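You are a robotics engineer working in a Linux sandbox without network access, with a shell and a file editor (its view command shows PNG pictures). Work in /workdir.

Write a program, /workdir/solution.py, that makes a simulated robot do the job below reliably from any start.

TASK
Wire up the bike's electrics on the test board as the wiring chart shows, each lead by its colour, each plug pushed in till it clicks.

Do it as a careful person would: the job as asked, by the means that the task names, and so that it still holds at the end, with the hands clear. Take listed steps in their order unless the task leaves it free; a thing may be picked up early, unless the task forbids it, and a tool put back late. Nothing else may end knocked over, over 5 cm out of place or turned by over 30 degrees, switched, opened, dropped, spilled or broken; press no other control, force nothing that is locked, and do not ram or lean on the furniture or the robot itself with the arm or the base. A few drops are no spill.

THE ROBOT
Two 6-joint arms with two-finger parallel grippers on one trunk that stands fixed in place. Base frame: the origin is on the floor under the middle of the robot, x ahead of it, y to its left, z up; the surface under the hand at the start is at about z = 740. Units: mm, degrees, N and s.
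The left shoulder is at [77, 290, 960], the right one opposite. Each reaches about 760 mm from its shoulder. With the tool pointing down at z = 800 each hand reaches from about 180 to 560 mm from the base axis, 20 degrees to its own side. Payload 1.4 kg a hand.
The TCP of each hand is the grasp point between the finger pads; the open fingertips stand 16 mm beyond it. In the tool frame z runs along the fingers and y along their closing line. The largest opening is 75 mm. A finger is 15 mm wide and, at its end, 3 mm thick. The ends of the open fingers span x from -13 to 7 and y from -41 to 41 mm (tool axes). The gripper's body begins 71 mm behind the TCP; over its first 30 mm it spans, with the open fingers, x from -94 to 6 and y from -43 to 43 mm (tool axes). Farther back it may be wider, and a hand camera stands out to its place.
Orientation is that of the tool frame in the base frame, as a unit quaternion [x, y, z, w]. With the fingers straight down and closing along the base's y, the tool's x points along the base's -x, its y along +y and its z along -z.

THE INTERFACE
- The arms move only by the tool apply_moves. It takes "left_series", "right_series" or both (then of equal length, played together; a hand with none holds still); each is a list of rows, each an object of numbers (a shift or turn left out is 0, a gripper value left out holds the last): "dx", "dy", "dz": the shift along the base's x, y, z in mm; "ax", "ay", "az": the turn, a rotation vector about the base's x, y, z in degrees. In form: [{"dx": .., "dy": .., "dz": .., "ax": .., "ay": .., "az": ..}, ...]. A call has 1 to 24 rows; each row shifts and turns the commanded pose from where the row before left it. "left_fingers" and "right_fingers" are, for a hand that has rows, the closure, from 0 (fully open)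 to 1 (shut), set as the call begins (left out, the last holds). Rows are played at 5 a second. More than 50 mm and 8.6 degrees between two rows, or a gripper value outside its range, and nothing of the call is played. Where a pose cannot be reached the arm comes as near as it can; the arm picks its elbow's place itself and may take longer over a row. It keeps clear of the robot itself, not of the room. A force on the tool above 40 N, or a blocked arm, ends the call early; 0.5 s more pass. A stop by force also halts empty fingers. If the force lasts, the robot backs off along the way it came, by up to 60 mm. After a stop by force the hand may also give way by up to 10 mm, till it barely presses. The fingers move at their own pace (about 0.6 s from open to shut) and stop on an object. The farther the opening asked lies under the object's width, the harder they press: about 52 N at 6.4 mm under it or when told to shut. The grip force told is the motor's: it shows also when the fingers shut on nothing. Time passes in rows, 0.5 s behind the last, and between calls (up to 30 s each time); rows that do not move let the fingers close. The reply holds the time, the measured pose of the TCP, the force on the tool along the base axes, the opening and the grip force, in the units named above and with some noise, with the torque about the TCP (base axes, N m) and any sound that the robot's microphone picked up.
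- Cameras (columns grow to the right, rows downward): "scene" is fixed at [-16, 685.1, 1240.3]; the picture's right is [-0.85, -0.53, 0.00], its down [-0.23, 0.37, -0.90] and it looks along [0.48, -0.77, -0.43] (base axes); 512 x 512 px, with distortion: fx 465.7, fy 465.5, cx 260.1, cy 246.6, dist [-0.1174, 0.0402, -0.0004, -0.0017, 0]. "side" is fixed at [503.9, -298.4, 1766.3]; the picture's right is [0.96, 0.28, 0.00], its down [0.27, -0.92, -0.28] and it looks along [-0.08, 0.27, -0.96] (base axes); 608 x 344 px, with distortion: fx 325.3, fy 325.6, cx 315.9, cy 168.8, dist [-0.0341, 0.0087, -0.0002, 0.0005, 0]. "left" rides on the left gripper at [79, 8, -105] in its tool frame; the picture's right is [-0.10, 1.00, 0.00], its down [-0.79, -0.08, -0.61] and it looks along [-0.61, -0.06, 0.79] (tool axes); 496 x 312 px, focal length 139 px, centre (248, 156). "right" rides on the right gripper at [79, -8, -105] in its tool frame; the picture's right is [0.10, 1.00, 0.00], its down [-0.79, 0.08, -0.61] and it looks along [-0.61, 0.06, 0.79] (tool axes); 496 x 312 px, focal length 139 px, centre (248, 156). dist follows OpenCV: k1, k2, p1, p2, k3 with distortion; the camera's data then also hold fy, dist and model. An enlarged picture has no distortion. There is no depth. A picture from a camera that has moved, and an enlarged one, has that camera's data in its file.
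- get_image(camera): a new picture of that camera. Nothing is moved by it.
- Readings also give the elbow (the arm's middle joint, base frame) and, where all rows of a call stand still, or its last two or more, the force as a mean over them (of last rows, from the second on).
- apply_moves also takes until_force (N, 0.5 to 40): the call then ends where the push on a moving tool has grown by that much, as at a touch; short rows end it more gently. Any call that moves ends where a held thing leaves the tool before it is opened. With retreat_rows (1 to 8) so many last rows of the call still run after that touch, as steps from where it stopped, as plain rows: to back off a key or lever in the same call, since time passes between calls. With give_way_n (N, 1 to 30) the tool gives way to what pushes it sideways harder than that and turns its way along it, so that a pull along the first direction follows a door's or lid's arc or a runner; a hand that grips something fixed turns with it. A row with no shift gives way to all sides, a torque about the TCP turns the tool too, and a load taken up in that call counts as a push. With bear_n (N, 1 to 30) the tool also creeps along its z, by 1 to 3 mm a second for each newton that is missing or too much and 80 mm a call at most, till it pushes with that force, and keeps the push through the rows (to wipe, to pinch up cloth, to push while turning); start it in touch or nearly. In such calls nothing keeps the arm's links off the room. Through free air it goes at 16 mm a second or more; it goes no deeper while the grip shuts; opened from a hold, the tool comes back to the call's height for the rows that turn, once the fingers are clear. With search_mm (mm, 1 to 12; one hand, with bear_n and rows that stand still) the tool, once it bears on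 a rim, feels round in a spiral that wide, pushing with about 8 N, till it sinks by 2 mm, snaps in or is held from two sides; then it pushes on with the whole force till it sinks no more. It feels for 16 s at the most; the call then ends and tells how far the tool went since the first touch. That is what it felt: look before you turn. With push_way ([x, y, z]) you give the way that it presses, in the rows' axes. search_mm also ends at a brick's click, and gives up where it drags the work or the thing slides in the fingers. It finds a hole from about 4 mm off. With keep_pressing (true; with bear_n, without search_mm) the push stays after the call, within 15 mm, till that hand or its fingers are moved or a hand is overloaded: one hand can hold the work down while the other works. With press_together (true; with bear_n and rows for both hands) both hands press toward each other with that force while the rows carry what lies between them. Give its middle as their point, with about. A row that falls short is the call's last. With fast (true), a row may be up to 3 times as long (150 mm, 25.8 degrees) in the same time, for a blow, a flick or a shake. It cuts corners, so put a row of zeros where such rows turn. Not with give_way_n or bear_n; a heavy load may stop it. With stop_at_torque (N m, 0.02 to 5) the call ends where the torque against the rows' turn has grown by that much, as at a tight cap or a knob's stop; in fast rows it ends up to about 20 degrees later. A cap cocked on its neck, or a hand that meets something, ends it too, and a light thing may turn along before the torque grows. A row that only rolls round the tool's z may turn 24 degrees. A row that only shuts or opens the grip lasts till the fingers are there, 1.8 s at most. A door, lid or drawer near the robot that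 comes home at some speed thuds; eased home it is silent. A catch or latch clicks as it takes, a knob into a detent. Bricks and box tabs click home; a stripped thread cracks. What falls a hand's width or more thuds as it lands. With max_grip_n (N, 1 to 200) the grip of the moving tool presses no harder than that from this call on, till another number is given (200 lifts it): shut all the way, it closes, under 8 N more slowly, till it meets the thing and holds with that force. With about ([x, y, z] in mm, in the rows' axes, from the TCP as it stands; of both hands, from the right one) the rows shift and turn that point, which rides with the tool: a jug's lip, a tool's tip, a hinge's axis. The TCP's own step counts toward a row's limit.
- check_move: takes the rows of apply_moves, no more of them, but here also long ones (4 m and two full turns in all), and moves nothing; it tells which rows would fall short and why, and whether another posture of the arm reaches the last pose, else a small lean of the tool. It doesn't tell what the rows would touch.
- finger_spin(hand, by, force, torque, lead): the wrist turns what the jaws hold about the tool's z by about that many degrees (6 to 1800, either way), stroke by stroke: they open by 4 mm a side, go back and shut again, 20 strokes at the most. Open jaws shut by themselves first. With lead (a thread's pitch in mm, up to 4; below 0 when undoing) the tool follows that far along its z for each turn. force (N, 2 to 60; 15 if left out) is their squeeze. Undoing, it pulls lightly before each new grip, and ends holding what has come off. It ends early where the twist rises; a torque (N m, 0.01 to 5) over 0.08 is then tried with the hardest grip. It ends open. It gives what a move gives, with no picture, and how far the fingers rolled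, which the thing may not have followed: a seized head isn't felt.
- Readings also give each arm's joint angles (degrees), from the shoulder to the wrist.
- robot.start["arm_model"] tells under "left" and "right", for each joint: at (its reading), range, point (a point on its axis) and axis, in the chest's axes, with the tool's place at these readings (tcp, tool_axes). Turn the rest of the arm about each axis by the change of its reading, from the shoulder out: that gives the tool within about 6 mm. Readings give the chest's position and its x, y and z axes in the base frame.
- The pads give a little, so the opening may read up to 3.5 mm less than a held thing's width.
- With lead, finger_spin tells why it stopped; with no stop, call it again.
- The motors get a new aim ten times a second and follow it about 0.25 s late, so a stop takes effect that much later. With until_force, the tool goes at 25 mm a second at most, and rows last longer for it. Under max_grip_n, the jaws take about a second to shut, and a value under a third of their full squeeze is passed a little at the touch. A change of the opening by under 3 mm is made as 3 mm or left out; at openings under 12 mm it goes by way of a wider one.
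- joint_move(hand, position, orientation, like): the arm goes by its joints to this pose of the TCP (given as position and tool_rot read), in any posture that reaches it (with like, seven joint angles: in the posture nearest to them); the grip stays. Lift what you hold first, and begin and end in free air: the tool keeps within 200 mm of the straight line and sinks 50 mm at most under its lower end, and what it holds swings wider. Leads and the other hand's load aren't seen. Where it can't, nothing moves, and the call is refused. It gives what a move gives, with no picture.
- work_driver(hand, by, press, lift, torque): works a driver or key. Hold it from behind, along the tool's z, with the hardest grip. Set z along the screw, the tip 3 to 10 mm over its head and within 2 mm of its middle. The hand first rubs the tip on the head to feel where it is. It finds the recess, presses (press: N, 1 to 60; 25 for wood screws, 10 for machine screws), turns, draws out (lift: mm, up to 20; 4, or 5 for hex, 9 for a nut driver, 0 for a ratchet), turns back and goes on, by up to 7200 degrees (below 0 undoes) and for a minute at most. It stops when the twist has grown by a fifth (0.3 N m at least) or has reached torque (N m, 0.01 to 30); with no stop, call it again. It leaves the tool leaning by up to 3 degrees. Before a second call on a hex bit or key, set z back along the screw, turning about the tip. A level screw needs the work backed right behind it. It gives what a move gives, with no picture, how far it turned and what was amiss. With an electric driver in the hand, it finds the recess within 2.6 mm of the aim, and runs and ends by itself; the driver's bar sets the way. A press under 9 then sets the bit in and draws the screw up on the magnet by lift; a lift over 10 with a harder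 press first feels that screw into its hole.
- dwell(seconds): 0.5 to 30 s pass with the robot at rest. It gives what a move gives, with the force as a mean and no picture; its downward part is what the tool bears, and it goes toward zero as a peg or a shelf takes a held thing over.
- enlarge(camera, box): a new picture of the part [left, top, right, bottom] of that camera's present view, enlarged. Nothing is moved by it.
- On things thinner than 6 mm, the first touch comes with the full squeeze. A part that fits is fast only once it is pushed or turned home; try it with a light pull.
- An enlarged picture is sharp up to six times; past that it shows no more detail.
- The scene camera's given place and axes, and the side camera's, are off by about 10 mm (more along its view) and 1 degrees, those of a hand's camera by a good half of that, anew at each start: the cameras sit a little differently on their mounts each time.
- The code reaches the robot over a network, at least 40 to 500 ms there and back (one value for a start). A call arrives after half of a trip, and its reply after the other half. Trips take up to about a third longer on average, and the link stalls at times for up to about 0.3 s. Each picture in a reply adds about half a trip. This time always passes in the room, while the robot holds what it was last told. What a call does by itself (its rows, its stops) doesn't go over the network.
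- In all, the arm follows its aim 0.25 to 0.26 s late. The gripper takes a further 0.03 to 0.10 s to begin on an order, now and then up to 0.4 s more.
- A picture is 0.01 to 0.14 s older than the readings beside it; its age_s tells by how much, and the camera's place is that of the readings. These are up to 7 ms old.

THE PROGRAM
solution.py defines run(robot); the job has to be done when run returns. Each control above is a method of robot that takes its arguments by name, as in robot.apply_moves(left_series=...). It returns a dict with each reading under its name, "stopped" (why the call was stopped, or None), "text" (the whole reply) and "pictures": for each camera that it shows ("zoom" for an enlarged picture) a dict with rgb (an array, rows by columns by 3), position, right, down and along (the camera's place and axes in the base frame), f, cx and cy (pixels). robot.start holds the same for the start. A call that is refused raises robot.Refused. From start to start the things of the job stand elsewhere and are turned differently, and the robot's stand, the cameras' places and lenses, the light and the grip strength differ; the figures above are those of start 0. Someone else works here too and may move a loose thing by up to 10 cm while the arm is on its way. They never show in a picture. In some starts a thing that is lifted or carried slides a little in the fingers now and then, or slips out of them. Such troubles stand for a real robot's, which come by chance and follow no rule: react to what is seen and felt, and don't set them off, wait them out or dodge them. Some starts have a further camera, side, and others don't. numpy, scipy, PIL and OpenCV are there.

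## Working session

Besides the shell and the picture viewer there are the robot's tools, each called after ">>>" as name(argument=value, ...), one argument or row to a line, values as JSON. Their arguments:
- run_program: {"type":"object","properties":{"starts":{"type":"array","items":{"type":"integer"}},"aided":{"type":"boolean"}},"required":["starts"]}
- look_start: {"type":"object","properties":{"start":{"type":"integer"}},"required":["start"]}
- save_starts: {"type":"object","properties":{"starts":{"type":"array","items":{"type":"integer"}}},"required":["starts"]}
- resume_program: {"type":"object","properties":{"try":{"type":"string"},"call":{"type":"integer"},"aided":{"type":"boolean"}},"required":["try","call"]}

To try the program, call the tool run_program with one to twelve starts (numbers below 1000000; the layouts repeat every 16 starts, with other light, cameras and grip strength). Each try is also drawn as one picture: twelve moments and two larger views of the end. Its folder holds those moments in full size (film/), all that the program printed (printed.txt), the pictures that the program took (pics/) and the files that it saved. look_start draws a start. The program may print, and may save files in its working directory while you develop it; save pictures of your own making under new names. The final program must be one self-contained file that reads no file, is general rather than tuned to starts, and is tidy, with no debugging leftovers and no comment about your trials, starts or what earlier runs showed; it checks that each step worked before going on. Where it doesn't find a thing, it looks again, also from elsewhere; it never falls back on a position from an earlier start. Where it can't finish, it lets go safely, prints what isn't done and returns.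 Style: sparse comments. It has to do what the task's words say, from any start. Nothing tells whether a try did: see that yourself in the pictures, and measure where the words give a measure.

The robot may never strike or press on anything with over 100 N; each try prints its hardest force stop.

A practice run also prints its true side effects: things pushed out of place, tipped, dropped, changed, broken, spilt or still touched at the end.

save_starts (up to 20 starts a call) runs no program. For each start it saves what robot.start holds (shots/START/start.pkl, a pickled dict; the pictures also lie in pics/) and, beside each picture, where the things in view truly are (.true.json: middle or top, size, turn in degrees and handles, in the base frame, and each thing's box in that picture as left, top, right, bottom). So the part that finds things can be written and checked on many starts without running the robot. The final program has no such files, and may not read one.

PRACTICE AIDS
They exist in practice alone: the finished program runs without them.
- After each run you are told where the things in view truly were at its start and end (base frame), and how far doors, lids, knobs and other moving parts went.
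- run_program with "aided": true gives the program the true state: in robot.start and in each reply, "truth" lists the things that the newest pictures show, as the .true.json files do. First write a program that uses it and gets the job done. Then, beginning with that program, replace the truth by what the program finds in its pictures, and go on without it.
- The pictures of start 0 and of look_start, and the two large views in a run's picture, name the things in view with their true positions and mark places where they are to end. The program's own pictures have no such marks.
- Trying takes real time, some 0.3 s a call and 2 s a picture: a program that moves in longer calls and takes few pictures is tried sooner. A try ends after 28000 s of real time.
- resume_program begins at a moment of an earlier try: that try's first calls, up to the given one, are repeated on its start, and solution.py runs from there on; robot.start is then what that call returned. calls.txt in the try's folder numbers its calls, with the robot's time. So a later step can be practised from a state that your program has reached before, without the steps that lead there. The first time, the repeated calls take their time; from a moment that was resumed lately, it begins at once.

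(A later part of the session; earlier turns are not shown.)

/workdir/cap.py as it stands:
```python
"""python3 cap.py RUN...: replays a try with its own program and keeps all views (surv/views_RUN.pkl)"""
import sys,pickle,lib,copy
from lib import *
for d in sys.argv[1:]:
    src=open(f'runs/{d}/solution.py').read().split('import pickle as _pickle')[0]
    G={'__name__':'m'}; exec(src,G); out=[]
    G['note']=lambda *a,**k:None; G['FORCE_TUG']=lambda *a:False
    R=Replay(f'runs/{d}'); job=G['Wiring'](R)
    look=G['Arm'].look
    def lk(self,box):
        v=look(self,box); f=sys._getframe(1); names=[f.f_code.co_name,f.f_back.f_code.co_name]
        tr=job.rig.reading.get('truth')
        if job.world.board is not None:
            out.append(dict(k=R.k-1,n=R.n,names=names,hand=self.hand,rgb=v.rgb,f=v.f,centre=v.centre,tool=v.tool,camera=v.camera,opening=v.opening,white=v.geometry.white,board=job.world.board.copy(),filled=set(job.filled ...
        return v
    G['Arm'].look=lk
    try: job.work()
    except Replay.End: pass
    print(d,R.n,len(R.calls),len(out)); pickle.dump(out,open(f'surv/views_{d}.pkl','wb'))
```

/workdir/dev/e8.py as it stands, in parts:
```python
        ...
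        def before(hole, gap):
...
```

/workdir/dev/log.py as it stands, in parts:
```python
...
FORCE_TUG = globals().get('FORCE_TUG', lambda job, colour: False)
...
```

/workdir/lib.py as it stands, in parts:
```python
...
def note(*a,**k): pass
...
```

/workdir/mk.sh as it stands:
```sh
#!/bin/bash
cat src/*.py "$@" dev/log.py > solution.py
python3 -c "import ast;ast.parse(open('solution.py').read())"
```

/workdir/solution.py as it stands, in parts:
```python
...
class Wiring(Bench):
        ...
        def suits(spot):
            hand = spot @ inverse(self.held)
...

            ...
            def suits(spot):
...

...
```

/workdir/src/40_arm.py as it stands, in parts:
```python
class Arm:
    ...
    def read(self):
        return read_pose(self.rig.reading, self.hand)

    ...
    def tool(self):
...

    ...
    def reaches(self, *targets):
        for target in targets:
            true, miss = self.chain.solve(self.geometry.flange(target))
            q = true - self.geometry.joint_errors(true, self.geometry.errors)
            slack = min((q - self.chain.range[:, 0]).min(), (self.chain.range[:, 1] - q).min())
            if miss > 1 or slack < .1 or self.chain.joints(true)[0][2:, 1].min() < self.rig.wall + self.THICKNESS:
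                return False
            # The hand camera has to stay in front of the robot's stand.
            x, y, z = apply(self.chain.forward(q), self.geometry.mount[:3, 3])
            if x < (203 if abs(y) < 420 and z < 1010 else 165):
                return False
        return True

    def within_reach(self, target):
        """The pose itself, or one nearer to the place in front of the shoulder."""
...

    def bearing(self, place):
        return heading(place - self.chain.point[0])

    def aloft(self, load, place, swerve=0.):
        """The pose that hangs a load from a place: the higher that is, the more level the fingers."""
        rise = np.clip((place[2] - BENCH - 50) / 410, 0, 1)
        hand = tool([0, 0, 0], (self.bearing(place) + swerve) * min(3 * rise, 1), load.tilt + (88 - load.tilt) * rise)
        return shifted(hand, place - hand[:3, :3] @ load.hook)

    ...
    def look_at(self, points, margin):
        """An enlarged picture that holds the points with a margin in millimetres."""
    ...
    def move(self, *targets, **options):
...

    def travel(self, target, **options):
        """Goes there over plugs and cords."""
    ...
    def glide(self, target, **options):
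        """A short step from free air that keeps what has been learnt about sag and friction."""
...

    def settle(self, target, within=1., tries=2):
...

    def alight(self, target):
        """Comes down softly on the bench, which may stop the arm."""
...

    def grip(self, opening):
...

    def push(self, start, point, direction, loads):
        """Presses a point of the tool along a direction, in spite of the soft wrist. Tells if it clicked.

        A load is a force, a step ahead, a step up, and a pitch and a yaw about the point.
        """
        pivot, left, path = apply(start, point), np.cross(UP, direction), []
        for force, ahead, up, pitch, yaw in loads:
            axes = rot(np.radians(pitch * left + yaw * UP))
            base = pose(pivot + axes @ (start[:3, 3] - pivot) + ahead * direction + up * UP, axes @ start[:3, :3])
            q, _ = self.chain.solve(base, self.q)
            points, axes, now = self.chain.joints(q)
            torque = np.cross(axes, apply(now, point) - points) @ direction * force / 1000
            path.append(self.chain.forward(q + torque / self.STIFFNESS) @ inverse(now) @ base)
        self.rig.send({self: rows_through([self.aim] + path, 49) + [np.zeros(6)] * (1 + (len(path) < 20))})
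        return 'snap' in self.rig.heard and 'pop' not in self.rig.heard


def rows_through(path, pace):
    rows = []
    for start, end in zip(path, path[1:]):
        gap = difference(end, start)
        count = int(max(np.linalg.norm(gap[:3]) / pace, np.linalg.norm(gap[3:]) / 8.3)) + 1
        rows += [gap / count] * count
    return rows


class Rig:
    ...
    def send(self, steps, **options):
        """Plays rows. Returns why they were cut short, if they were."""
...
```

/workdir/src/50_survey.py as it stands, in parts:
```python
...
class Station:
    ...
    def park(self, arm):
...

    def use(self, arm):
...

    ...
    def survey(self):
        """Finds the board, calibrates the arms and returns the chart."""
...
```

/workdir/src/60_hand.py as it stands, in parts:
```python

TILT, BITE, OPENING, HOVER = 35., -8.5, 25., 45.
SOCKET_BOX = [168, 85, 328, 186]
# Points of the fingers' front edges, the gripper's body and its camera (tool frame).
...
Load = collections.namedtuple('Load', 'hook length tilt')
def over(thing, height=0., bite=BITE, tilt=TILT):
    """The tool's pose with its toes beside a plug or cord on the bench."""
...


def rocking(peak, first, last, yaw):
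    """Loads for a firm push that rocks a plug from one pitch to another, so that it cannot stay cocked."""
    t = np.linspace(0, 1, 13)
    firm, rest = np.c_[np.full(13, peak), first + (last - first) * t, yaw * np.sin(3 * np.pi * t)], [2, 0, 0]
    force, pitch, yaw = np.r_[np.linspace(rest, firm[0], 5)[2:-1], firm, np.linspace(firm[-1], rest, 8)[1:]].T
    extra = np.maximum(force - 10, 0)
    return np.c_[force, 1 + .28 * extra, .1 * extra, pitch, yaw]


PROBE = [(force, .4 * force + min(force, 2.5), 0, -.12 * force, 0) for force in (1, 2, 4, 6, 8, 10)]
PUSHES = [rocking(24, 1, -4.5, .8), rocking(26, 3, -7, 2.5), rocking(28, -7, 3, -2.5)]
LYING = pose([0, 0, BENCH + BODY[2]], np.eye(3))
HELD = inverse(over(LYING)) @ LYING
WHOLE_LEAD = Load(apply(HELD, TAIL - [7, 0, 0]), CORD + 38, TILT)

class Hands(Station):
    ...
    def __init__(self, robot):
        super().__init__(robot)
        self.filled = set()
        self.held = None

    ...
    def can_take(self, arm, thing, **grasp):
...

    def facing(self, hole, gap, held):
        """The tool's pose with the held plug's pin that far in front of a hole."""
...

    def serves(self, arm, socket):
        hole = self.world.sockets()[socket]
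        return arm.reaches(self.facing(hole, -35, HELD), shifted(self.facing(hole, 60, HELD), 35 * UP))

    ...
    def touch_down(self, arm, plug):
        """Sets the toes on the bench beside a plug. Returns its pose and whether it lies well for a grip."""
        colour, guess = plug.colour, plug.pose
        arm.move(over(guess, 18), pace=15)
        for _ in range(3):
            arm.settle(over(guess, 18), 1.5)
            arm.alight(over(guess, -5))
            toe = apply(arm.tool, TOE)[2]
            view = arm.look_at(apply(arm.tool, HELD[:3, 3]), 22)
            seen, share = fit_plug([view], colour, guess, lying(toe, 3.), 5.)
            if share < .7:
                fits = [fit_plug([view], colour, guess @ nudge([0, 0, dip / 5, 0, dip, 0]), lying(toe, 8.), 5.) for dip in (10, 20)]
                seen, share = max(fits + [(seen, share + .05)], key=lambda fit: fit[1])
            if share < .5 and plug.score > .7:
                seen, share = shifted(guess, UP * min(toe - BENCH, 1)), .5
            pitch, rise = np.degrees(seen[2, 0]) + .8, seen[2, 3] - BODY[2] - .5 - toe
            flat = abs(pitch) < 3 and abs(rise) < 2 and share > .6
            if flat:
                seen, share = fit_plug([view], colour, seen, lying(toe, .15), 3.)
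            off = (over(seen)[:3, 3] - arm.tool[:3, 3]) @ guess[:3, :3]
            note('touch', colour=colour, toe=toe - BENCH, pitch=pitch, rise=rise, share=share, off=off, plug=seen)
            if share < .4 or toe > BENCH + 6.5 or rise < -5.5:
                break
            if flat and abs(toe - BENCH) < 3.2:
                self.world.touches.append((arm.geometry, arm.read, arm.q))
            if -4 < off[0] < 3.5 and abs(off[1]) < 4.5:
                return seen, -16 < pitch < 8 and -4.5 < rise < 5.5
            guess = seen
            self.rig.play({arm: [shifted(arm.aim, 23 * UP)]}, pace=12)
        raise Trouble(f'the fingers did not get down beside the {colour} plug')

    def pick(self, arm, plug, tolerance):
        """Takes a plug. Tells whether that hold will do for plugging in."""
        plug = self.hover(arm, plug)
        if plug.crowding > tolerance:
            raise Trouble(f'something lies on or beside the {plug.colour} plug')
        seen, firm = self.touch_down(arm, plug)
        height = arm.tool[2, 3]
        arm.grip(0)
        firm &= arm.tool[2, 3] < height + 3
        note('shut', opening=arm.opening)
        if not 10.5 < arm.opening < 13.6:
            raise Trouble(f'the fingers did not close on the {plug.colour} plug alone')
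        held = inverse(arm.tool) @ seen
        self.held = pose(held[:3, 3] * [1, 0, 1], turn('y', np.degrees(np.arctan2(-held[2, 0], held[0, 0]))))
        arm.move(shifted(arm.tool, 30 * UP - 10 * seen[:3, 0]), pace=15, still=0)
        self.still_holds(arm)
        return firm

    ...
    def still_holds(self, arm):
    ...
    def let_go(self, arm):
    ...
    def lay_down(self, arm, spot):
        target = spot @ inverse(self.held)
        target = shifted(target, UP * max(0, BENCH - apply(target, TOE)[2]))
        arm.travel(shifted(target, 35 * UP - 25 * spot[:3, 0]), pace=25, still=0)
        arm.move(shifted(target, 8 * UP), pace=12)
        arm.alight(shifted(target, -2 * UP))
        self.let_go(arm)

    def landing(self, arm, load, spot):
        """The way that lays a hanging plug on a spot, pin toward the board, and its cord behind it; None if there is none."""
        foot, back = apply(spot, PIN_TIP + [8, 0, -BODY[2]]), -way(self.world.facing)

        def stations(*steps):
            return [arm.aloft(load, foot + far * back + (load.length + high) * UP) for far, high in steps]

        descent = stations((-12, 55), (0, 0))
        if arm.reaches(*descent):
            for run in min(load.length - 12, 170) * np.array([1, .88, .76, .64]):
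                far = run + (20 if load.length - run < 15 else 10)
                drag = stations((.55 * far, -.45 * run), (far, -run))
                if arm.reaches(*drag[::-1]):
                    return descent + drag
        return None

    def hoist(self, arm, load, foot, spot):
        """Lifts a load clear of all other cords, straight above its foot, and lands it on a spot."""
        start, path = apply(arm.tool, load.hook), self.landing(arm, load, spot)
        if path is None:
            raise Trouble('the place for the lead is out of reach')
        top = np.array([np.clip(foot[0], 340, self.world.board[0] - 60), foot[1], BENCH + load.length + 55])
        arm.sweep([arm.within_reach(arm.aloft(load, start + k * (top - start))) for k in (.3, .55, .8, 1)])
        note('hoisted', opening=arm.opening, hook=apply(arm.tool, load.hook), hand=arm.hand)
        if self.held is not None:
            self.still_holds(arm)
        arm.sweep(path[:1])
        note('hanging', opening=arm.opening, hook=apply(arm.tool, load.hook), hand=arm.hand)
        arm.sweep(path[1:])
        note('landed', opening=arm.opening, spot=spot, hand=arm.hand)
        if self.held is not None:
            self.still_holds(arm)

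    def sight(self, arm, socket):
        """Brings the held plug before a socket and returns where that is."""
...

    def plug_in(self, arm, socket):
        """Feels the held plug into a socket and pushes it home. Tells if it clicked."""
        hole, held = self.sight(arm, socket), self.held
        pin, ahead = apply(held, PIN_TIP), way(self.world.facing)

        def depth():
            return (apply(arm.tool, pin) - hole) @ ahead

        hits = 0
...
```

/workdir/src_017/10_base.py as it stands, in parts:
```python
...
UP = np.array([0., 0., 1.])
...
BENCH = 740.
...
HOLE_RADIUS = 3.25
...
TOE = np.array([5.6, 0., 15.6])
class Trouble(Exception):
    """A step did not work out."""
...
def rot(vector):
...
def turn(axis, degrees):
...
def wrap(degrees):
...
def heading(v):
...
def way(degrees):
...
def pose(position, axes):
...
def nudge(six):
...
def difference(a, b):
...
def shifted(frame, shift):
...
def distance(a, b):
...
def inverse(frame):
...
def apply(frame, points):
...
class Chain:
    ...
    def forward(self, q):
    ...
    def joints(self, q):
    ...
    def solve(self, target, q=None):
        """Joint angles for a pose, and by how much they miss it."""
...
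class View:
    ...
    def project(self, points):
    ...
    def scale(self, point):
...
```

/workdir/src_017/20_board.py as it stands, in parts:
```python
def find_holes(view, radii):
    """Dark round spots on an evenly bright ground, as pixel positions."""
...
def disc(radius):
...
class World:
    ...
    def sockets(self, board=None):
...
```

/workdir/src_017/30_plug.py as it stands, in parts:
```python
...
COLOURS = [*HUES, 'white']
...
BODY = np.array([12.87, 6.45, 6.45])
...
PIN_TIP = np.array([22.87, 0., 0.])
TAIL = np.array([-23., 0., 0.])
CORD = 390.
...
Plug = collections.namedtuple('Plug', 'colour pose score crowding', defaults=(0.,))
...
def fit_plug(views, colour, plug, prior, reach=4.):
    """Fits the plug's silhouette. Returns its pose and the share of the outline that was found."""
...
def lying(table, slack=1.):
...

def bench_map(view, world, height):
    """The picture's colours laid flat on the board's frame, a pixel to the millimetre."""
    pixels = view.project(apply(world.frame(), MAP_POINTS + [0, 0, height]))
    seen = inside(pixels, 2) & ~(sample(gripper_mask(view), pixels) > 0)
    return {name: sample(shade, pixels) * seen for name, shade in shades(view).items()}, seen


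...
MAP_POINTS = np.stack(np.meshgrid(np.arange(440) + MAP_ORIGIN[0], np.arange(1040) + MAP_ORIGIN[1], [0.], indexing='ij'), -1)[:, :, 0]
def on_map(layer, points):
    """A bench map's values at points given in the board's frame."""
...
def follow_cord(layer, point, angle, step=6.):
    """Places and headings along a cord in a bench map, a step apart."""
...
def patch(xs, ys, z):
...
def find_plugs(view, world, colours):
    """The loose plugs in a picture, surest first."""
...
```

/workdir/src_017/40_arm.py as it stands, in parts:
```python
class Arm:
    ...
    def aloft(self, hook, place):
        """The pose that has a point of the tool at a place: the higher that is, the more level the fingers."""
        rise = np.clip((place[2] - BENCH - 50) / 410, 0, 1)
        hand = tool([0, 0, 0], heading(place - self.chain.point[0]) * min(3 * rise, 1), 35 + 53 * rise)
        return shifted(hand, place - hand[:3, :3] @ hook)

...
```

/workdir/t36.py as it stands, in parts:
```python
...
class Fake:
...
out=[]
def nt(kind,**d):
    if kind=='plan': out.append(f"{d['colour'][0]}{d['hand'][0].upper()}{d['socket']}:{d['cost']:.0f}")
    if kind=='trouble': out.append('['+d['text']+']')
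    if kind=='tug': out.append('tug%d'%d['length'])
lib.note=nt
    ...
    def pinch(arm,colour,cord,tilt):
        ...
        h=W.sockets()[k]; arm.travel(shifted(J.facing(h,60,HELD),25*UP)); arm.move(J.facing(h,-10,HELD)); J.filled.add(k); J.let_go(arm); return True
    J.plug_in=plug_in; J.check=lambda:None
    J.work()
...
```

```bash
cd /workdir && cp -r src src_032 && python3 - <<'E'
import re
def sub(f,a,b,n=1):
    s=open(f).read(); assert s.count(a)>=1,(f,a); open(f,'w').write(s.replace(a,b,n))
A='src/40_arm.py'; H='src/60_hand.py'; J='src/70_job.py'; P='src/30_plug.py'
sub(A,"abs(y) < 420 and z < 1010","abs(y) < 470 and z < 1010")
sub(A,'''    def bearing(self, place):
        return heading(place - self.chain.point[0])

    def aloft(self, load, place, swerve=0.):''','''    def aloft(self, load, place):''')
sub(A,"(self.bearing(place) + swerve) * min","heading(place - self.chain.point[0]) * min")
s=open(A).read(); a=s.index('    def push(self, start'); b=s.index('def rows_through')
s=s[:a]+'''    def push(self, start, point, direction, loads, dip=0.):
        """Presses a point of the tool along a direction and a little downward, in spite of the soft wrist. Tells if it clicked.

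        A load is a force, a step ahead, and a pitch and a yaw about the point.
        """
        pivot, left, path = apply(start, point), np.cross(UP, direction), []
        for force, ahead, pitch, yaw in loads:
            axes = rot(np.radians(pitch * left + yaw * UP))
            base = pose(pivot + axes @ (start[:3, 3] - pivot) + ahead * direction, axes @ start[:3, :3])
            q, _ = self.chain.solve(base, self.q)
            points, axes, now = self.chain.joints(q)
            torque = np.cross(axes, apply(now, point) - points) @ (direction - dip * UP) * force / 1000
            path.append(self.chain.forward(q + torque / self.STIFFNESS) @ inverse(now) @ base)
        self.rig.send({self: rows_through([self.aim] + path, 49) + [np.zeros(6)] * (1 + (len(path) < 20))})
        return 'snap' in self.rig.heard and 'pop' not in self.rig.heard


'''+s[b:]
open(A,'w').write(s)

sub(P,'''def bench_map(view''','''def seated_in(home):
    def prior(plug):
        return difference(inverse(home) @ plug, np.eye(4)) / [6, 3, .1, 15, 1, 1.5]
    return prior


def bench_map(view''')

sub(H,"TILT, BITE, OPENING, HOVER = 35., -8.5, 25., 45.","TILT, BITE, OPENING, HOVER = 35., -7., 25., 45.")
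sub(H,'''    extra = np.maximum(force - 10, 0)
    return np.c_[force, 1 + .28 * extra, .1 * extra, pitch, yaw]''','''    return np.c_[force, 1 + .28 * np.maximum(force - 10, 0), pitch, yaw]''')
sub(H,"min(force, 2.5), 0, -.12 * force, 0)","min(force, 2.5), -.12 * force, 0)")
sub(H,"rocking(28, -7, 3, -2.5)]\n","rocking(27, -7, 3, -2.5)]\nPULL = [(force, back, 0, 0) for force, back in ((4, 2), (8, 4), (12, 6), (16, 9), (20, 12), (20, 15), (15, 18), (10, 21), (5, 24), (0, 27))]\n")
sub(H,"CORD + 38, TILT)","CORD + 10, TILT)")
sub(H,'''    def serves(self''','''    def home(self, socket):
        """The pose of a plug that is pushed home."""
        return pose(self.world.sockets()[socket], turn('z', self.world.facing)) @ pose([-BODY[0], 0, 0], np.eye(3))

    def serves(self''')
sub(H,"arm.alight(over(guess, -5))","arm.alight(over(guess, -4.5))")
sub(H,'''                fits = [fit_plug([view], colour, guess @ nudge([0, 0, dip / 5, 0, dip, 0]), lying(toe, 8.), 5.) for dip in (10, 20)]''',
'''                fits = [fit_plug([view], colour, guess @ nudge([0, 0, lift, roll, dip, 0]), lying(toe, 8.), 5.)
                        for lift, roll, dip in ((2, 0, 10), (4, 0, 20), (2, 30, 0), (2, -30, 0))]''')
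sub(H,"flat = abs(pitch) < 3 and abs(rise) < 2 and share > .6","flat = -3 < pitch < 6 and abs(rise) < 2 and share > .6 and abs(seen[2, 1]) < .25")
sub(H,"if -4 < off[0] < 3.5 and","if -3.3 < off[0] < 3 and")
sub(H,'''        arm.grip(0)
        firm &= arm.tool[2, 3] < height + 3
        note('shut', opening=arm.opening)
        if not 10.5 < arm.opening < 13.6:
            raise Trouble(f'the fingers did not close on the {plug.colour} plug alone')
        held = inverse(arm.tool) @ seen
        self.held = pose(held[:3, 3] * [1, 0, 1], turn('y', np.degrees(np.arctan2(-held[2, 0], held[0, 0]))))
''','''        self.close_on(arm, seen)
        firm &= arm.tool[2, 3] < height + 3
''')
sub(H,'''    def pick(self''','''    def close_on(self, arm, plug):
        arm.grip(0)
        note('shut', opening=arm.opening)
        if not 10.5 < arm.opening < 13.6:
            raise Trouble('the fingers did not close on the plug alone')
        held = inverse(arm.tool) @ plug
        self.held = pose(held[:3, 3] * [1, 0, 1], turn('y', np.degrees(np.arctan2(-held[2, 0], held[0, 0]))))

    def pick(self''')
sub(H,'''        target = spot @ inverse(self.held)
        target = shifted(target, UP * max(0, BENCH - apply(target, TOE)[2]))
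        arm.travel(shifted(target, 35 * UP - 25 * spot[:3, 0]), pace=25, still=0)
        arm.move(shifted(target, 8 * UP), pace=12)
        arm.alight(shifted(target, -2 * UP))
''','''        arm.travel(shifted(over(spot, 35), -25 * spot[:3, 0]), pace=25, still=0)
        arm.move(over(spot, 14), pace=12)
        arm.alight(over(spot, 1))
''')
sub(H,'''        descent = stations((-12, 55), (0, 0))
        if arm.reaches(*descent):
            for run in min(load.length - 12, 170) * np.array([1, .88, .76, .64]):
                far = run + (20 if load.length - run < 15 else 10)
                drag''','''        descent = stations((-12, CLEARANCE), (0, 0))
        if arm.reaches(*descent):
            for far in (170, 150, 130, 115, 100):
                run = max(far - 10, 120)
                drag''')
sub(H,"BENCH + load.length + 55])","BENCH + load.length + CLEARANCE])")
sub(H,"SOCKET_BOX =","CLEARANCE = 80.\nSOCKET_BOX =")
s=open(H).read(); a=s.index('    def plug_in(self')
s=s[:a]+'''    def drive(self, arm, hole, pushes):
        """Pushes a plug that has entered its socket, bearing down the more the hand rides up. Tells if it clicked."""
        pin, ahead, start = apply(self.held, PIN_TIP), way(self.world.facing), arm.read
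        first = now = apply(arm.tool, pin) - hole
        for loads in pushes:
            clicked = arm.push(start, pin, ahead, loads, DIP(now[2], loads))
            now = apply(arm.tool, pin) - hole
            note('push', now=now, clicked=clicked, stopped=self.rig.reading['stopped'])
            if clicked:
                return True
            if max(first @ ahead, now @ ahead + 1) < 4:
                break
        return False

    def plug_in(self, arm, socket):
        """Feels the held plug into a socket and pushes it home. Tells if it clicked."""
        hole, held = self.sight(arm, socket), self.held
        pin, ahead = apply(held, PIN_TIP), way(self.world.facing)
        hits = 0
        for number, (left, up) in enumerate(((0, 0), (0, 2), (0, -2), (2, 0), (-2, 0), (0, 4))):
            aim = hole + left * way(self.world.facing + 90) + up * UP
            arm.move(self.facing(aim, 12, held), pace=10)
            arm.settle(self.facing(aim, 11, held))
            for gap in (7.5, 4.5, 1.5, -1.5):
                arm.glide(self.facing(aim, gap, held))
            clicked = arm.push(arm.aim, pin, ahead, PROBE, DIP(0, PROBE))
            depth = (apply(arm.tool, pin) - hole) @ ahead
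            note('probe', now=apply(arm.tool, pin) - hole)
            if not clicked and depth > (2.3 if number == 0 else .5):
                clicked, hits = self.drive(arm, aim, PUSHES), hits + 1
            note('try', socket=socket, aim=(left, up), clicked=clicked)
            if clicked:
                self.filled.add(socket)
                self.let_go(arm)
                return True
            self.still_holds(arm)
            if depth < -3 or hits == 2:
                break
        arm.move(self.facing(hole, 25, held), pace=10)
        return False

    def seated_plug(self, view, socket):
        """The plug in a socket and how well it fits; if the hole shows instead, the socket is taken for empty."""
        hole, home = self.world.sockets()[socket], self.home(socket)
        spots = find_holes(view, HOLE_RADIUS * view.scale(hole) * np.array([.7, .85, 1]))
        if len(spots) and np.linalg.norm(spots - view.project(hole), axis=1).min() < 4 * view.scale(hole):
            note('empty', socket=socket)
            self.filled.discard(socket)
            return None, 0.
        return fit_plug([view], self.chart[socket], home, seated_in(home), 4.)

    def take_seated(self, arm, socket):
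        """Grips a plug in its socket."""
        def beside(plug, back):
            return plug @ inverse(HELD) @ pose([0, 0, -back], np.eye(3))

        self.use(arm)
        plug = self.home(socket)
        arm.travel(beside(plug, 60), opening=OPENING + 3, still=0)
        arm.move(beside(plug, 28), pace=15)
        seen, share = self.seated_plug(arm.look_at(plug[:3, 3], 26), socket)
        note('seated', socket=socket, share=share, off=None if seen is None else difference(seen, plug))
        if seen is None:
            raise Trouble(f'the {self.chart[socket]} plug has come out')
        if share > .5:
            plug = shifted(plug, seen[:3, 3] - plug[:3, 3])
        arm.glide(beside(plug, 0), pace=7)
        arm.settle(beside(plug, 0))
        self.close_on(arm, plug)

    def press_home(self, arm, socket):
        self.take_seated(arm, socket)
        self.drive(arm, self.world.sockets()[socket], PUSHES[:1])
        self.let_go(arm)

    def unplug(self, arm, socket):
        self.take_seated(arm, socket)
        pin, ahead, popped = apply(self.held, PIN_TIP), way(self.world.facing), self.rig.popped
        arm.push(arm.read, pin, -ahead, PULL)
        note('pulled', now=apply(arm.tool, pin) - self.world.sockets()[socket], heard=self.rig.heard, opening=arm.opening)
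        if (apply(arm.tool, pin) - self.world.sockets()[socket]) @ ahead > -4 or not 10.5 < arm.opening < 13.6:
            self.rig.popped = True
            self.let_go(arm)
            raise Trouble(f'the {self.chart[socket]} plug did not come out')
        self.rig.popped = popped
        self.filled.discard(socket)


def DIP(drift, loads):
    return .06 if loads is PROBE or loads is PUSHES[0] else np.clip(.03 + .035 * drift, -.1, .22)
'''
s=s.replace('''        self.filled = set()
        self.held = None''','''        self.chart, self.filled, self.held = None, set(), None''')
open(H,'w').write(s)
E
cat > src/70_job.py <<'E'


BENCH_BOX = [100, 0, 396, 186]
LANE = 95.
MOVES = 60
GROUPS = [range(0, 4), range(3, 8), range(6, 11), range(9, 14)]


class Bench(Hands):
    """Keeps track of the loose plugs, the cords and the free room."""

    def __init__(self, robot):
        super().__init__(robot)
        self.loose, self.looked = [], None
        self.map = {name: np.zeros(MAP_POINTS.shape[:2], np.float32) for name in COLOURS + ['mat']}

    def sockets_of(self, colour):
        return [i for i, name in enumerate(self.chart) if name == colour]

    def open_sockets(self, colour):
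        return [i for i in self.sockets_of(colour) if i not in self.filled]

    def open_colours(self):
        return [colour for colour in COLOURS if self.open_sockets(colour)]

    def plugs_of(self, colour, sure=.4):
        plugs = sorted([p for p in self.loose if p.colour == colour and p.score > sure], key=lambda p: -p.score)
        return plugs[:len(self.open_sockets(colour))]

    def side_arm(self, y):
        working = [arm for arm in self.arms if arm not in self.parked]
        return working[0] if len(working) == 1 and working[0].side * y > -70 else self.arms[int(y < 0)]

    def scan(self, y, back=150., height=190., arm=None):
        """Looks down on the bench and renews what is known of that part."""
        ends = self.world.sockets()[[-1, 0], 1]
        y = np.clip(y, ends[0] + 50, ends[1] + 20)
        arm = arm or self.side_arm(y)
        self.use(arm)
        arm.travel(arm.within_reach(tool([self.world.board[0] - back, y, BENCH + height], 0, 5)), opening=75)
        view, board = arm.look(BENCH_BOX), inverse(self.world.frame())
        maps, seen = bench_map(view, self.world, 2.)
        seen &= np.abs(MAP_POINTS[..., 1] - apply(board, view.camera[:3, 3])[1]) < 260
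        for name, layer in maps.items():
            self.map[name][seen] = layer[seen]
        covered = cv2.erode(seen.astype(np.uint8), disc(14))

        def in_view(plug):
            return on_map(covered, apply(board, plug.pose[:3, 3])) > 0

        found = find_plugs(view, self.world, self.open_colours())
        kept = [plug for plug in self.loose if not in_view(plug)]
        self.loose = kept + [plug for plug in found if in_view(plug) or all(distance(plug.pose, old.pose) > 25 for old in kept)]
        self.looked = view.camera[1, 3]
        note('scan', found=[(p.colour, p.pose, p.score, p.crowding) for p in found])

    def search(self, colour):
        """The loose plugs of a lead, freshly seen; looks from more and more places till they are found."""
        known = [plug.pose[1, 3] for plug in self.plugs_of(colour, .3)] or self.world.sockets()[self.sockets_of(colour), 1]
        near = np.mean(known)
        looks = [(near, 150, 190), (near + 60, 220, 170), (near - 60, 100, 160)]
        looks += [(y, back, 190) for back in (130, 240) for y in self.world.sockets()[[1, 5, 8, 12], 1]]
        for number, look in enumerate(looks):
            self.scan(*look)
            plugs = self.plugs_of(colour, .6 if number < 2 else .4)
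            if len(plugs) == len(self.open_sockets(colour)) or (plugs and number):
                break
        return plugs

    def trail(self, colour, plug):
        """The cord behind a plug, in the board's frame."""
        tail = inverse(self.world.frame()) @ plug @ pose(TAIL, turn('z', 180))
        return [tail] + follow_cord(self.map[colour], tail[:3, 3], heading(tail[:3, 0]))

    def bend(self, plug):
        """The side to which a lead curves from this plug on, 1 for the left. It lies flat again only if that is kept."""
        turning = wrap(np.diff([heading(step[:3, 0]) for step in self.trail(plug.colour, plug.pose)])).sum()
        for other in self.plugs_of(plug.colour):
            turning -= 70 * np.sign(np.cross(plug.pose[:3, 0] + other.pose[:3, 0], other.pose[:3, 3] - plug.pose[:3, 3])[2])
        return 1 if turning < 0 else -1

    def free_spot(self, colour, y, suits, lanes=(), angles=(0,)):
        """The best bare place near y, out of the given lanes, for a plug of a lead that is lifted."""
        frame = self.world.frame()
        bare = (cv2.GaussianBlur(self.map['mat'], (0, 0), .8) > .5) | (cv2.dilate(self.map[colour], disc(4)) > .5)
        room = ndimage.minimum_filter1d(cv2.distanceTransform(bare.astype(np.uint8), cv2.DIST_L2, 3), 45, axis=0, origin=10)[::12, ::4]
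        depth, places = -MAP_POINTS[::12, ::4, 0], apply(frame, MAP_POINTS[::12, ::4] + BODY[2] * UP)
        cost = np.abs(places[..., 1] - y) + .8 * np.abs(depth - LANE) + 9 * np.maximum(36 - room, 0) + 20 * np.maximum(20 - room, 0)
        cost += 1e4 * ((depth < 78) | (places[..., 0] < 365)) + sum(15 * np.maximum(60 - np.abs(places[..., 1] - lane), 0) for lane in lanes)
        cost += 1e4 * ~suits[0](places)
        for angle in angles:
            left = cost.copy()
            for _ in range(60):
                i, j = np.unravel_index(left.argmin(), left.shape)
                spot = pose(places[i, j], turn('z', self.world.facing + angle))
                if left[i, j] < 1e4 and suits[1](spot):
                    return spot
                left[max(i - 1, 0):i + 2, max(j - 3, 0):j + 4] = np.inf
        return None
E
echo
```

```text
(no output)
```

```bash
cd /workdir && python3 - <<'E'
J='src/70_job.py'
s=open(J).read(); s=s[:s.index('    def free_spot')]
s+='''    def free_spot(self, colour, y, suits, partner=None, side=0, angles=(0,)):
        """The best bare place near y for a plug of a lifted lead, on one side of the lane where its partner is."""
        frame = self.world.frame()
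        bare = (cv2.GaussianBlur(self.map['mat'], (0, 0), .8) > .5) | (cv2.dilate(self.map[colour], disc(4)) > .5)
        room = ndimage.minimum_filter1d(cv2.distanceTransform(bare.astype(np.uint8), cv2.DIST_L2, 3), 45, axis=0, origin=10)[::12, ::4]
        depth, places = -MAP_POINTS[::12, ::4, 0], apply(frame, MAP_POINTS[::12, ::4] + BODY[2] * UP)
        cost = np.abs(places[..., 1] - y) + .8 * np.abs(depth - LANE) + 9 * np.maximum(36 - room, 0) + 20 * np.maximum(20 - room, 0)
        cost += 1e4 * ((depth < 78) | (places[..., 0] < 365))
        if partner is not None:
            apart = side * (places[..., 1] - partner)
            cost += 12 * np.clip(60 - apart, 0, 120) + 1e4 * (np.abs(apart) > 220)
        for angle in angles:
            left = cost.copy()
            for _ in range(60):
                i, j = np.unravel_index(left.argmin(), left.shape)
                spot = pose(places[i, j], turn('z', self.world.facing + angle))
                if left[i, j] < 1e4 and suits(spot):
                    note('spot', cost=left[i, j], spot=spot)
                    return spot
                left[max(i - 1, 0):i + 2, max(j - 3, 0):j + 4] = np.inf
        return None

    def check(self):
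        """Looks along the board for plugs that have come out. Returns the sockets whose plugs stand out beyond their neighbours."""
        self.rig.popped, proud = False, set()
        for group in GROUPS[::self.side_arm(0).side]:
            sockets, y = sorted(self.filled.intersection(group)), self.world.sockets()[group, 1].mean()
            if not sockets:
                continue
            arm, depths = self.side_arm(y), {}
            self.use(arm)
            arm.travel(arm.within_reach(tool([self.world.board[0] - 66, y, BENCH + 150], 0, 28)), opening=75, still=3)
            for socket in sockets:
                plug, share = self.seated_plug(arm.look_at(self.home(socket)[:3, 3], 28), socket)
                note('depth', socket=socket, share=share, off=None if plug is None else difference(plug, self.home(socket)))
                if plug is not None:
                    depths[socket] = apply(inverse(self.home(socket)), plug[:3, 3])[0]
            if len(depths) > 2:
                proud |= {socket for socket, depth in depths.items() if depth < np.median(list(depths.values())) - 1.1}
        return proud


class Wiring(Bench):
    """Decides which plug goes where next, and keeps at it till the board matches the chart."""

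    def __init__(self, robot):
        super().__init__(robot)
        self.served, self.current, self.missed = {}, None, []
        self.setbacks, self.restarts, self.pressed = (collections.Counter() for _ in range(3))

    def burial(self, first, later):
        """How much a lead, once plugged in, will be in the way of another that is still loose."""
        a, b = self.world.sockets()[self.sockets_of(first)]
        depth = 35 + .43 * np.sqrt(CORD ** 2 - (a - b) @ (a - b))
        t = np.linspace(-1, 1, 161)[:, None]
        cord = (a + b) / 2 + t * (a - b) / 2 - depth * np.sqrt(1 - np.abs(t) ** 1.5) * way(self.world.facing)
        near = [np.exp(-(np.linalg.norm((cord - p.pose[:3, 3])[:, :2], axis=1).min() / 35) ** 2) for p in self.plugs_of(later)]
        trails = [step[:2, 3] for p in self.plugs_of(later) for step in self.trail(later, p.pose)]
        gaps = np.linalg.norm(apply(inverse(self.world.frame()), cord)[:, None, :2] - np.reshape(trails, (-1, 2)), axis=-1)
        return sum(near) + 2 * min(near, default=0) + np.exp(-(gaps.min(initial=99) / 20) ** 2)

    def next_colour(self):
        """A lead that was begun goes first and a troublesome one waits; else the order that buries the least."""
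        def rank(colour):
            return (self.setbacks[colour] + 2 * self.restarts[colour]) // 6, colour != self.current, len(self.open_sockets(colour))

        colours = sorted(self.open_colours(), key=rank)
        if rank(colours[0])[1:] != (True, 2):
            return colours[0]
        burial = {pair: self.burial(*pair) for pair in itertools.permutations(colours, 2)}
        orders = (order for order in itertools.permutations(colours) if rank(order[0]) == rank(colours[0]))
        return min(orders, key=lambda order: sum(burial[pair] for pair in itertools.combinations(order, 2)))[0]

    def lands(self, arm, load, spot, takers):
        return any(self.can_take(taker, spot) for taker in takers) and self.landing(arm, load, spot) is not None

    def plan(self, arm, colour, side):
        """For a lead that is lifted whole: the socket for the held plug, None if the other arm must go on, and the spot for the other."""
        ys = self.world.sockets()[:, 1]
        first, second = self.sockets_of(colour)[::-side]
        if arm in self.served[first]:
            lane, y, takers = ys[first], ys[first] + np.clip(ys[second] - ys[first], -95, 95), self.served[second]
        else:
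            first, lane, y, takers = None, None, 40. * side - 60. * arm.side, [other for other in self.arms if other is not arm]
        if abs(y - self.looked) > 130:
            self.scan(y, arm=arm)
        spot = self.free_spot(colour, y, lambda spot: self.lands(arm, WHOLE_LEAD, spot, takers), lane, side)
        note('plan', colour=colour, hand=arm.hand, socket=first, spot=spot, side=side)
        if spot is None:
            raise Trouble(f'there is no room for the {colour} lead')
        return first, spot

    def put_down(self, arm, colour, side=0):
        """Lays the held plug on a bare place near by, if so wished on one side of its partner."""
        ahead, y = way(self.world.facing), arm.tool[1, 3]
        gap = (self.world.frame()[:3, 3] - apply(arm.tool @ self.held, PIN_TIP)) @ ahead
        if gap < 15:
            arm.move(shifted(arm.tool, (gap - 25) * ahead), pace=8)
        lanes = [self.world.sockets()[i, 1] for i in self.sockets_of(colour) if i in self.filled]
        partner = next(iter(lanes + [plug.pose[1, 3] for plug in self.plugs_of(colour)]), None)
        if partner is not None:
            side = side or np.sign(y - partner)
            y = partner + side * np.clip(side * (y - partner), 85, 130)
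        spot = self.free_spot(colour, y, lambda spot: self.can_take(arm, spot), partner, side, (0, -35 * arm.side))
        note('put', colour=colour, spot=spot)
        if spot is None:
            raise Trouble(f'there is no room to lay the {colour} plug down')
        self.lay_down(arm, spot)
        self.loose.append(Plug(colour, spot, .5))

    def cord_grips(self, colour, plugs):
        """Places where the cord can be pinched, best first, each with the length of the lead's longer part."""
        frame, grips = self.world.frame(), []
        clearest = MAP_POINTS.reshape(-1, 3)[(cv2.blur(self.map[colour], (3, 3)) * cv2.blur(self.map['mat'], (41, 41))).argmax()]
        starts = [plug.pose for plug in plugs] or [frame @ pose(clearest, turn('z', angle)) @ pose(-TAIL, np.eye(3)) for angle in range(0, 360, 90)]
        cords = np.max([self.map[name] for name in COLOURS], 0)
        beside = patch(np.arange(-12, 13, 2), np.r_[-16:-5:2, 6:17:2], 0)
        for start in starts:
            for k, cord in enumerate(self.trail(colour, start)[4:-1], 4):
                length = 25 + max(6 * k, CORD - 6 * k)
                clutter = on_map(cords, apply(cord, beside)).mean() + .3 * (1 - on_map(self.map['mat'], apply(cord, beside)).mean())
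                if on_map(self.map[colour], cord[:3, 3]) > .3 and (frame @ cord)[0, 3] > 265:
                    grips.append((8 * clutter - length / 100, frame @ cord, length))
        return [grip[1:] for grip in sorted(grips, key=lambda grip: grip[0]) if self.untried(grip[1], 1)]

    def untried(self, place, allowed):
        return sum(distance(place, old) < 12 for old in self.missed) < allowed

    def tug(self, colour, plugs):
        """Lifts a lead by its cord when neither plug can be gripped, and lands one of them in the open."""
        for cord, length in self.cord_grips(colour, plugs)[:60:2]:
            arms = sorted(self.arms, key=lambda arm: -arm.side * cord[1, 3])
            senses = sorted([cord, cord @ nudge([0, 0, 0, 0, 0, 180])], key=lambda sense: -sense[0, 0])
            holds = (hold for hold in itertools.product(arms, senses, (20., 35.)) if self.can_take(*hold[:2], bite=0, tilt=hold[2]))
            arm, cord, tilt = next(holds, (None,) * 3)
            load = Load(TOE, length, 20.)
            spot = arm and self.free_spot(colour, cord[1, 3], lambda spot: self.lands(arm, load, spot, self.arms))
            if spot is not None:
                note('tug', colour=colour, hand=arm.hand, cord=cord, length=length, tilt=tilt, spot=spot)
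                self.use(arm)
                self.missed.append(cord)
                self.pinch(arm, colour, cord, tilt)
                self.loose = [other for other in self.loose if other.colour != colour] + [Plug(colour, spot, .5)]
                self.hoist(arm, load, cord[:3, 3], spot)
                side = np.sign(arm.chain.point[0, 1] - spot[1, 3])
                arm.travel(arm.within_reach(tool([spot[0, 3] - 40, spot[1, 3] + 110 * side, BENCH + 50], 0, 20)), pace=25)
                self.let_go(arm)
                return
        self.missed = []
        raise Trouble(f'the {colour} lead cannot be got at')

    def choose(self, colour, plugs):
        """The plug that is best taken, the arm for it and the side of the lead's other end; None if no plug can be taken."""
        sockets, options = self.open_sockets(colour), []
        for plug, arm in itertools.product(plugs, self.arms if len(sockets) == 2 else self.served[sockets[0]]):
            if plug.crowding < 2.5 + self.setbacks[colour] / 2 and self.untried(plug.pose, 2) and self.can_take(arm, plug.pose):
                side = self.bend(plug)
                cost = plug.crowding - plug.score - plug.pose[0, 0] - arm.side * plug.pose[1, 3] / 300 + 2 * (not self.untried(plug.pose, 1))
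                if len(sockets) == 2:
                    cost += 2 * (arm not in self.served[sockets[side > 0]]) + .25 * side * arm.side
                options.append((cost, plug, arm, side))
        return min(options, key=lambda option: option[0])[1:] if options else None

    def advance(self, colour):
        """One move toward having this lead plugged in."""
        plugs, sockets = self.search(colour), self.open_sockets(colour)
        choice, firm = self.choose(colour, plugs), True
        if len(sockets) == 2 and (choice is None or FORCE_TUG(self, colour)):
            return self.tug(colour, plugs)
        if len(sockets) == 1 and (choice is None or self.setbacks[colour] >= 3 or FORCE_TUG(self, colour)):
            # The loose end is out of reach of the fingers: the lead is begun anew.
            seated, = set(self.sockets_of(colour)) - set(sockets)
            arm, plug = self.served[seated][0], Plug(colour, self.home(seated), 1.)
            side = np.sign(seated - sockets[0]) * (-1) ** self.restarts[colour]
            self.restarts[colour] += 1
            self.setbacks[colour] = 0
            socket, spot = self.plan(arm, colour, side)
            note('unplug', colour=colour, hand=arm.hand, socket=seated)
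            self.unplug(arm, seated)
        else:
            plug, arm, side = choice
            self.use(arm)
            socket, spot = self.plan(arm, colour, side) if len(sockets) == 2 else (sockets[0], None)
            note('take', colour=colour, hand=arm.hand, plug=plug.pose, socket=socket)
            self.missed.append(plug.pose)
            firm = self.pick(arm, plug, 1.2 + self.setbacks[colour])
            self.missed.pop()
        self.loose = [other for other in self.loose if other.colour != colour]
        if spot is not None:
            foot = next((other for other in plugs if other is not plug), plug)
            self.loose.append(Plug(colour, spot, .5))
            self.hoist(arm, WHOLE_LEAD, apply(foot.pose, PIN_TIP / 2), spot)
        if socket is None or not firm:
            self.put_down(arm, colour, -side * (spot is not None))
        if socket is not None:
            if not firm or not self.plug_in(arm, socket):
                raise Trouble(f'the {colour} plug did not go in')
            self.setbacks[colour] = 0

    def recover(self, colour):
        """Lays down what is held and frees the hands."""
        for arm in self.arms:
            if arm not in self.parked:
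                with contextlib.suppress(Trouble):
                    if self.held is not None and self.open_sockets(colour):
                        self.still_holds(arm)
                        self.put_down(arm, colour)
                with contextlib.suppress(Trouble):
                    if arm.tool[2, 3] < BENCH + 65:
                        self.let_go(arm)
                    elif arm.opening < 20:
                        arm.grip(OPENING)
        self.held = None

    def prepare(self):
        self.chart = self.survey()
        for socket, hole in enumerate(self.world.sockets()):
            arms = sorted(self.arms, key=lambda arm: -arm.side * hole[1])
            self.served[socket] = [arm for arm in arms if self.serves(arm, socket)] or arms[:1]
        for y in self.world.sockets()[[11, 7, 2], 1]:
            self.scan(y)

    def work(self):
        self.prepare()
        for _ in range(MOVES):
            try:
                if self.rig.popped or not self.open_colours():
                    proud = [socket for socket in self.check() if self.pressed[socket] < 2]
                    if not self.open_colours():
                        if not proud:
                            break
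                        for socket in sorted(proud):
                            self.current = self.chart[socket]
                            self.pressed[socket] += 1
                            note('press', socket=socket)
                            self.press_home(self.served[socket][0], socket)
                        continue
                self.current = self.next_colour()
                self.advance(self.current)
            except Trouble as trouble:
                note('trouble', colour=self.current, text=str(trouble))
                self.setbacks[self.current] += 1
                self.recover(self.current)


def run(robot):
    job = Wiring(robot)
    try:
        job.work()
    except Trouble as trouble:
        print('Stopped:', trouble)
    for arm in job.arms:
        with contextlib.suppress(Trouble):
            if job.chart is not None:
                job.park(arm)
    if job.chart is None:
        print('Not done: no lead is plugged in.')
    elif job.open_colours():
        print('Not done:', ', '.join(job.open_colours()))
    else:
        print('All leads are plugged in.')
'''
open(J,'w').write(s)
s=open('t36.py').read()
s=s.replace("{d['socket']}:{d['cost']:.0f}","{d['socket']}").replace("J.check=lambda:None","J.check=lambda:set()").replace("    if kind=='tug'","    if kind=='spot': out.append('%.0f'%d['cost'])\n    if kind=='tug'")
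open('t36.py','w').write(s)
E
(python3 t36.py 0 1 2 3 4 5 6 7 & python3 t36.py 8 9 10 11 12 13 14 15; wait)
```

```text
8 201 rR8 99 yL7 67 wL0 8 pL1 4 bR12 3 gR13 4 oL3 open [] wall 77 cpu 3
9 216 yR10 28 wL0 97 pRNone 280 130 pL1 4 bR12 4 gR13 3 rR8 4 oL3 open [] wall 66 cpu 4
10 134 rR8 41 yL7 120 pRNone 54 133 pL1 76 bR9 56 gR13 3 oL3 19 wL0 open [] wall 78 cpu 3
11 4 rR8 3 yR10 12 wR4 55 pR2 4 bR12 3 gR13 8 oL3 open [] wall 74 cpu 3
12 179 gR13 32 rR8 3 yR10 3 wL0 45 oL3 51 pRNone 47 60 pL1 8 bR12 open [] wall 78 cpu 3
13 6 yR10 67 pRNone 152 57 pL1 7 bR9 3 gR13 53 oL3 3 wL0 4 rR8 open [] wall 64 cpu 3
14 45 rR8 65 yR10 104 wL0 51 pRNone 137 46 pL1 4 bR9 3 gR13 7 oL3 open [] wall 67 cpu 3
15 160 rR8 40 yL7 42 pRNone 143 8 pL1 5 bR12 84 gR13 24 oL3 4 wL0 open [] wall 82 cpu 3
0 131 pL1 127 bR12 3 gR13 4 rR8 126 yL7 23 tug391 4 oL3 3 wL0 open [] wall 77 cpu 3
1 23 gR13 50 rR8 56 yR10 66 wL0 10 oL3 4 pRNone 45 4 pL1 4 bR12 open [] wall 78 cpu 3
2 8 yL7 8 pL1 50 bR12 84 gR13 74 oL3 32 wL0 2 rR8 open [] wall 76 cpu 3
3 140 rR8 35 yLNone 123 30 yR10 121 pRNone 128 80 pL1 31 bR9 4 gR13 5 oL3 51 wL0 open [] wall 80 cpu 3
4 81 yR10 173 pR2 93 bR12 38 gR11 95 oL3 2 wR4 3 rR8 open [] wall 65 cpu 3
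5 36 yL7 152 pRNone 74 243 pL1 3 bR12 10 gR13 53 oL3 30 wL0 4 rR8 open [] wall 79 cpu 4
6 83 pRNone 81 115 pL1 16 bR12 4 gR13 40 rR8 16 yR10 97 oL3 4 wL0 open [] wall 65 cpu 4
7 74 rR8 74 yR10 79 wL0 8 pRNone 95 16 pL1 4 bR9 3 gR13 19 oL3 open [] wall 73 cpu 3
```

```bash
cd /workdir && cat > dev/x7.py <<'E'


CAP = 330
_once = set()
def FORCE_TUG(job, colour):
    key = len(job.open_sockets(colour))
    if key in _once: return False
    _once.add(key); return True
def run(robot):
    job = Wiring(robot); job.prepare()
    pair = (('red', 'yellow'), ('orange', 'red'))[int(abs(job.world.board[1]) / 25) % 2]
    for colour in pair:
        for _ in range(8):
            if not job.open_sockets(colour): break
            try:
                job.current = colour; job.advance(colour)
            except Trouble as t:
                note('trouble', colour=colour, text=str(t)); job.setbacks[colour] += 1; job.recover(colour)
    def true_x(socket):
        y = job.world.sockets()[socket, 1]
        T = [t for t in job.rig.reading['truth'] if 'plug' in t['name'] and t['centre'][2] > 770]
        return min(T, key=lambda t: abs(t['centre'][1] - y))['centre'][0]
    socket = 6 if 6 in job.filled else 7; arm = job.served[socket][0]
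    job.take_seated(arm, socket); x0 = true_x(socket); start = arm.read
    for f in (4, 7, 10, 13, 16, 19):
        arm.push(start, apply(job.held, PIN_TIP), -way(job.world.facing), [(f / 2, 1, 0, 0), (f, 2, 0, 0), (f, 2, 0, 0), (f, 2, 0, 0), (f / 2, 2, 0, 0), (0, 2, 0, 0)])
        note('partial', f=f, x=true_x(socket) - x0, heard=job.rig.heard)
        if true_x(socket) < x0 - 1.5: break
    job.let_go(arm)
    note('proud', proud=sorted(job.check()), x=true_x(socket) - x0)
    job.press_home(arm, socket)
    note('pressed', x=true_x(socket) - x0)
E
./mk.sh dev/x7.py
```

```text
(no output)
```

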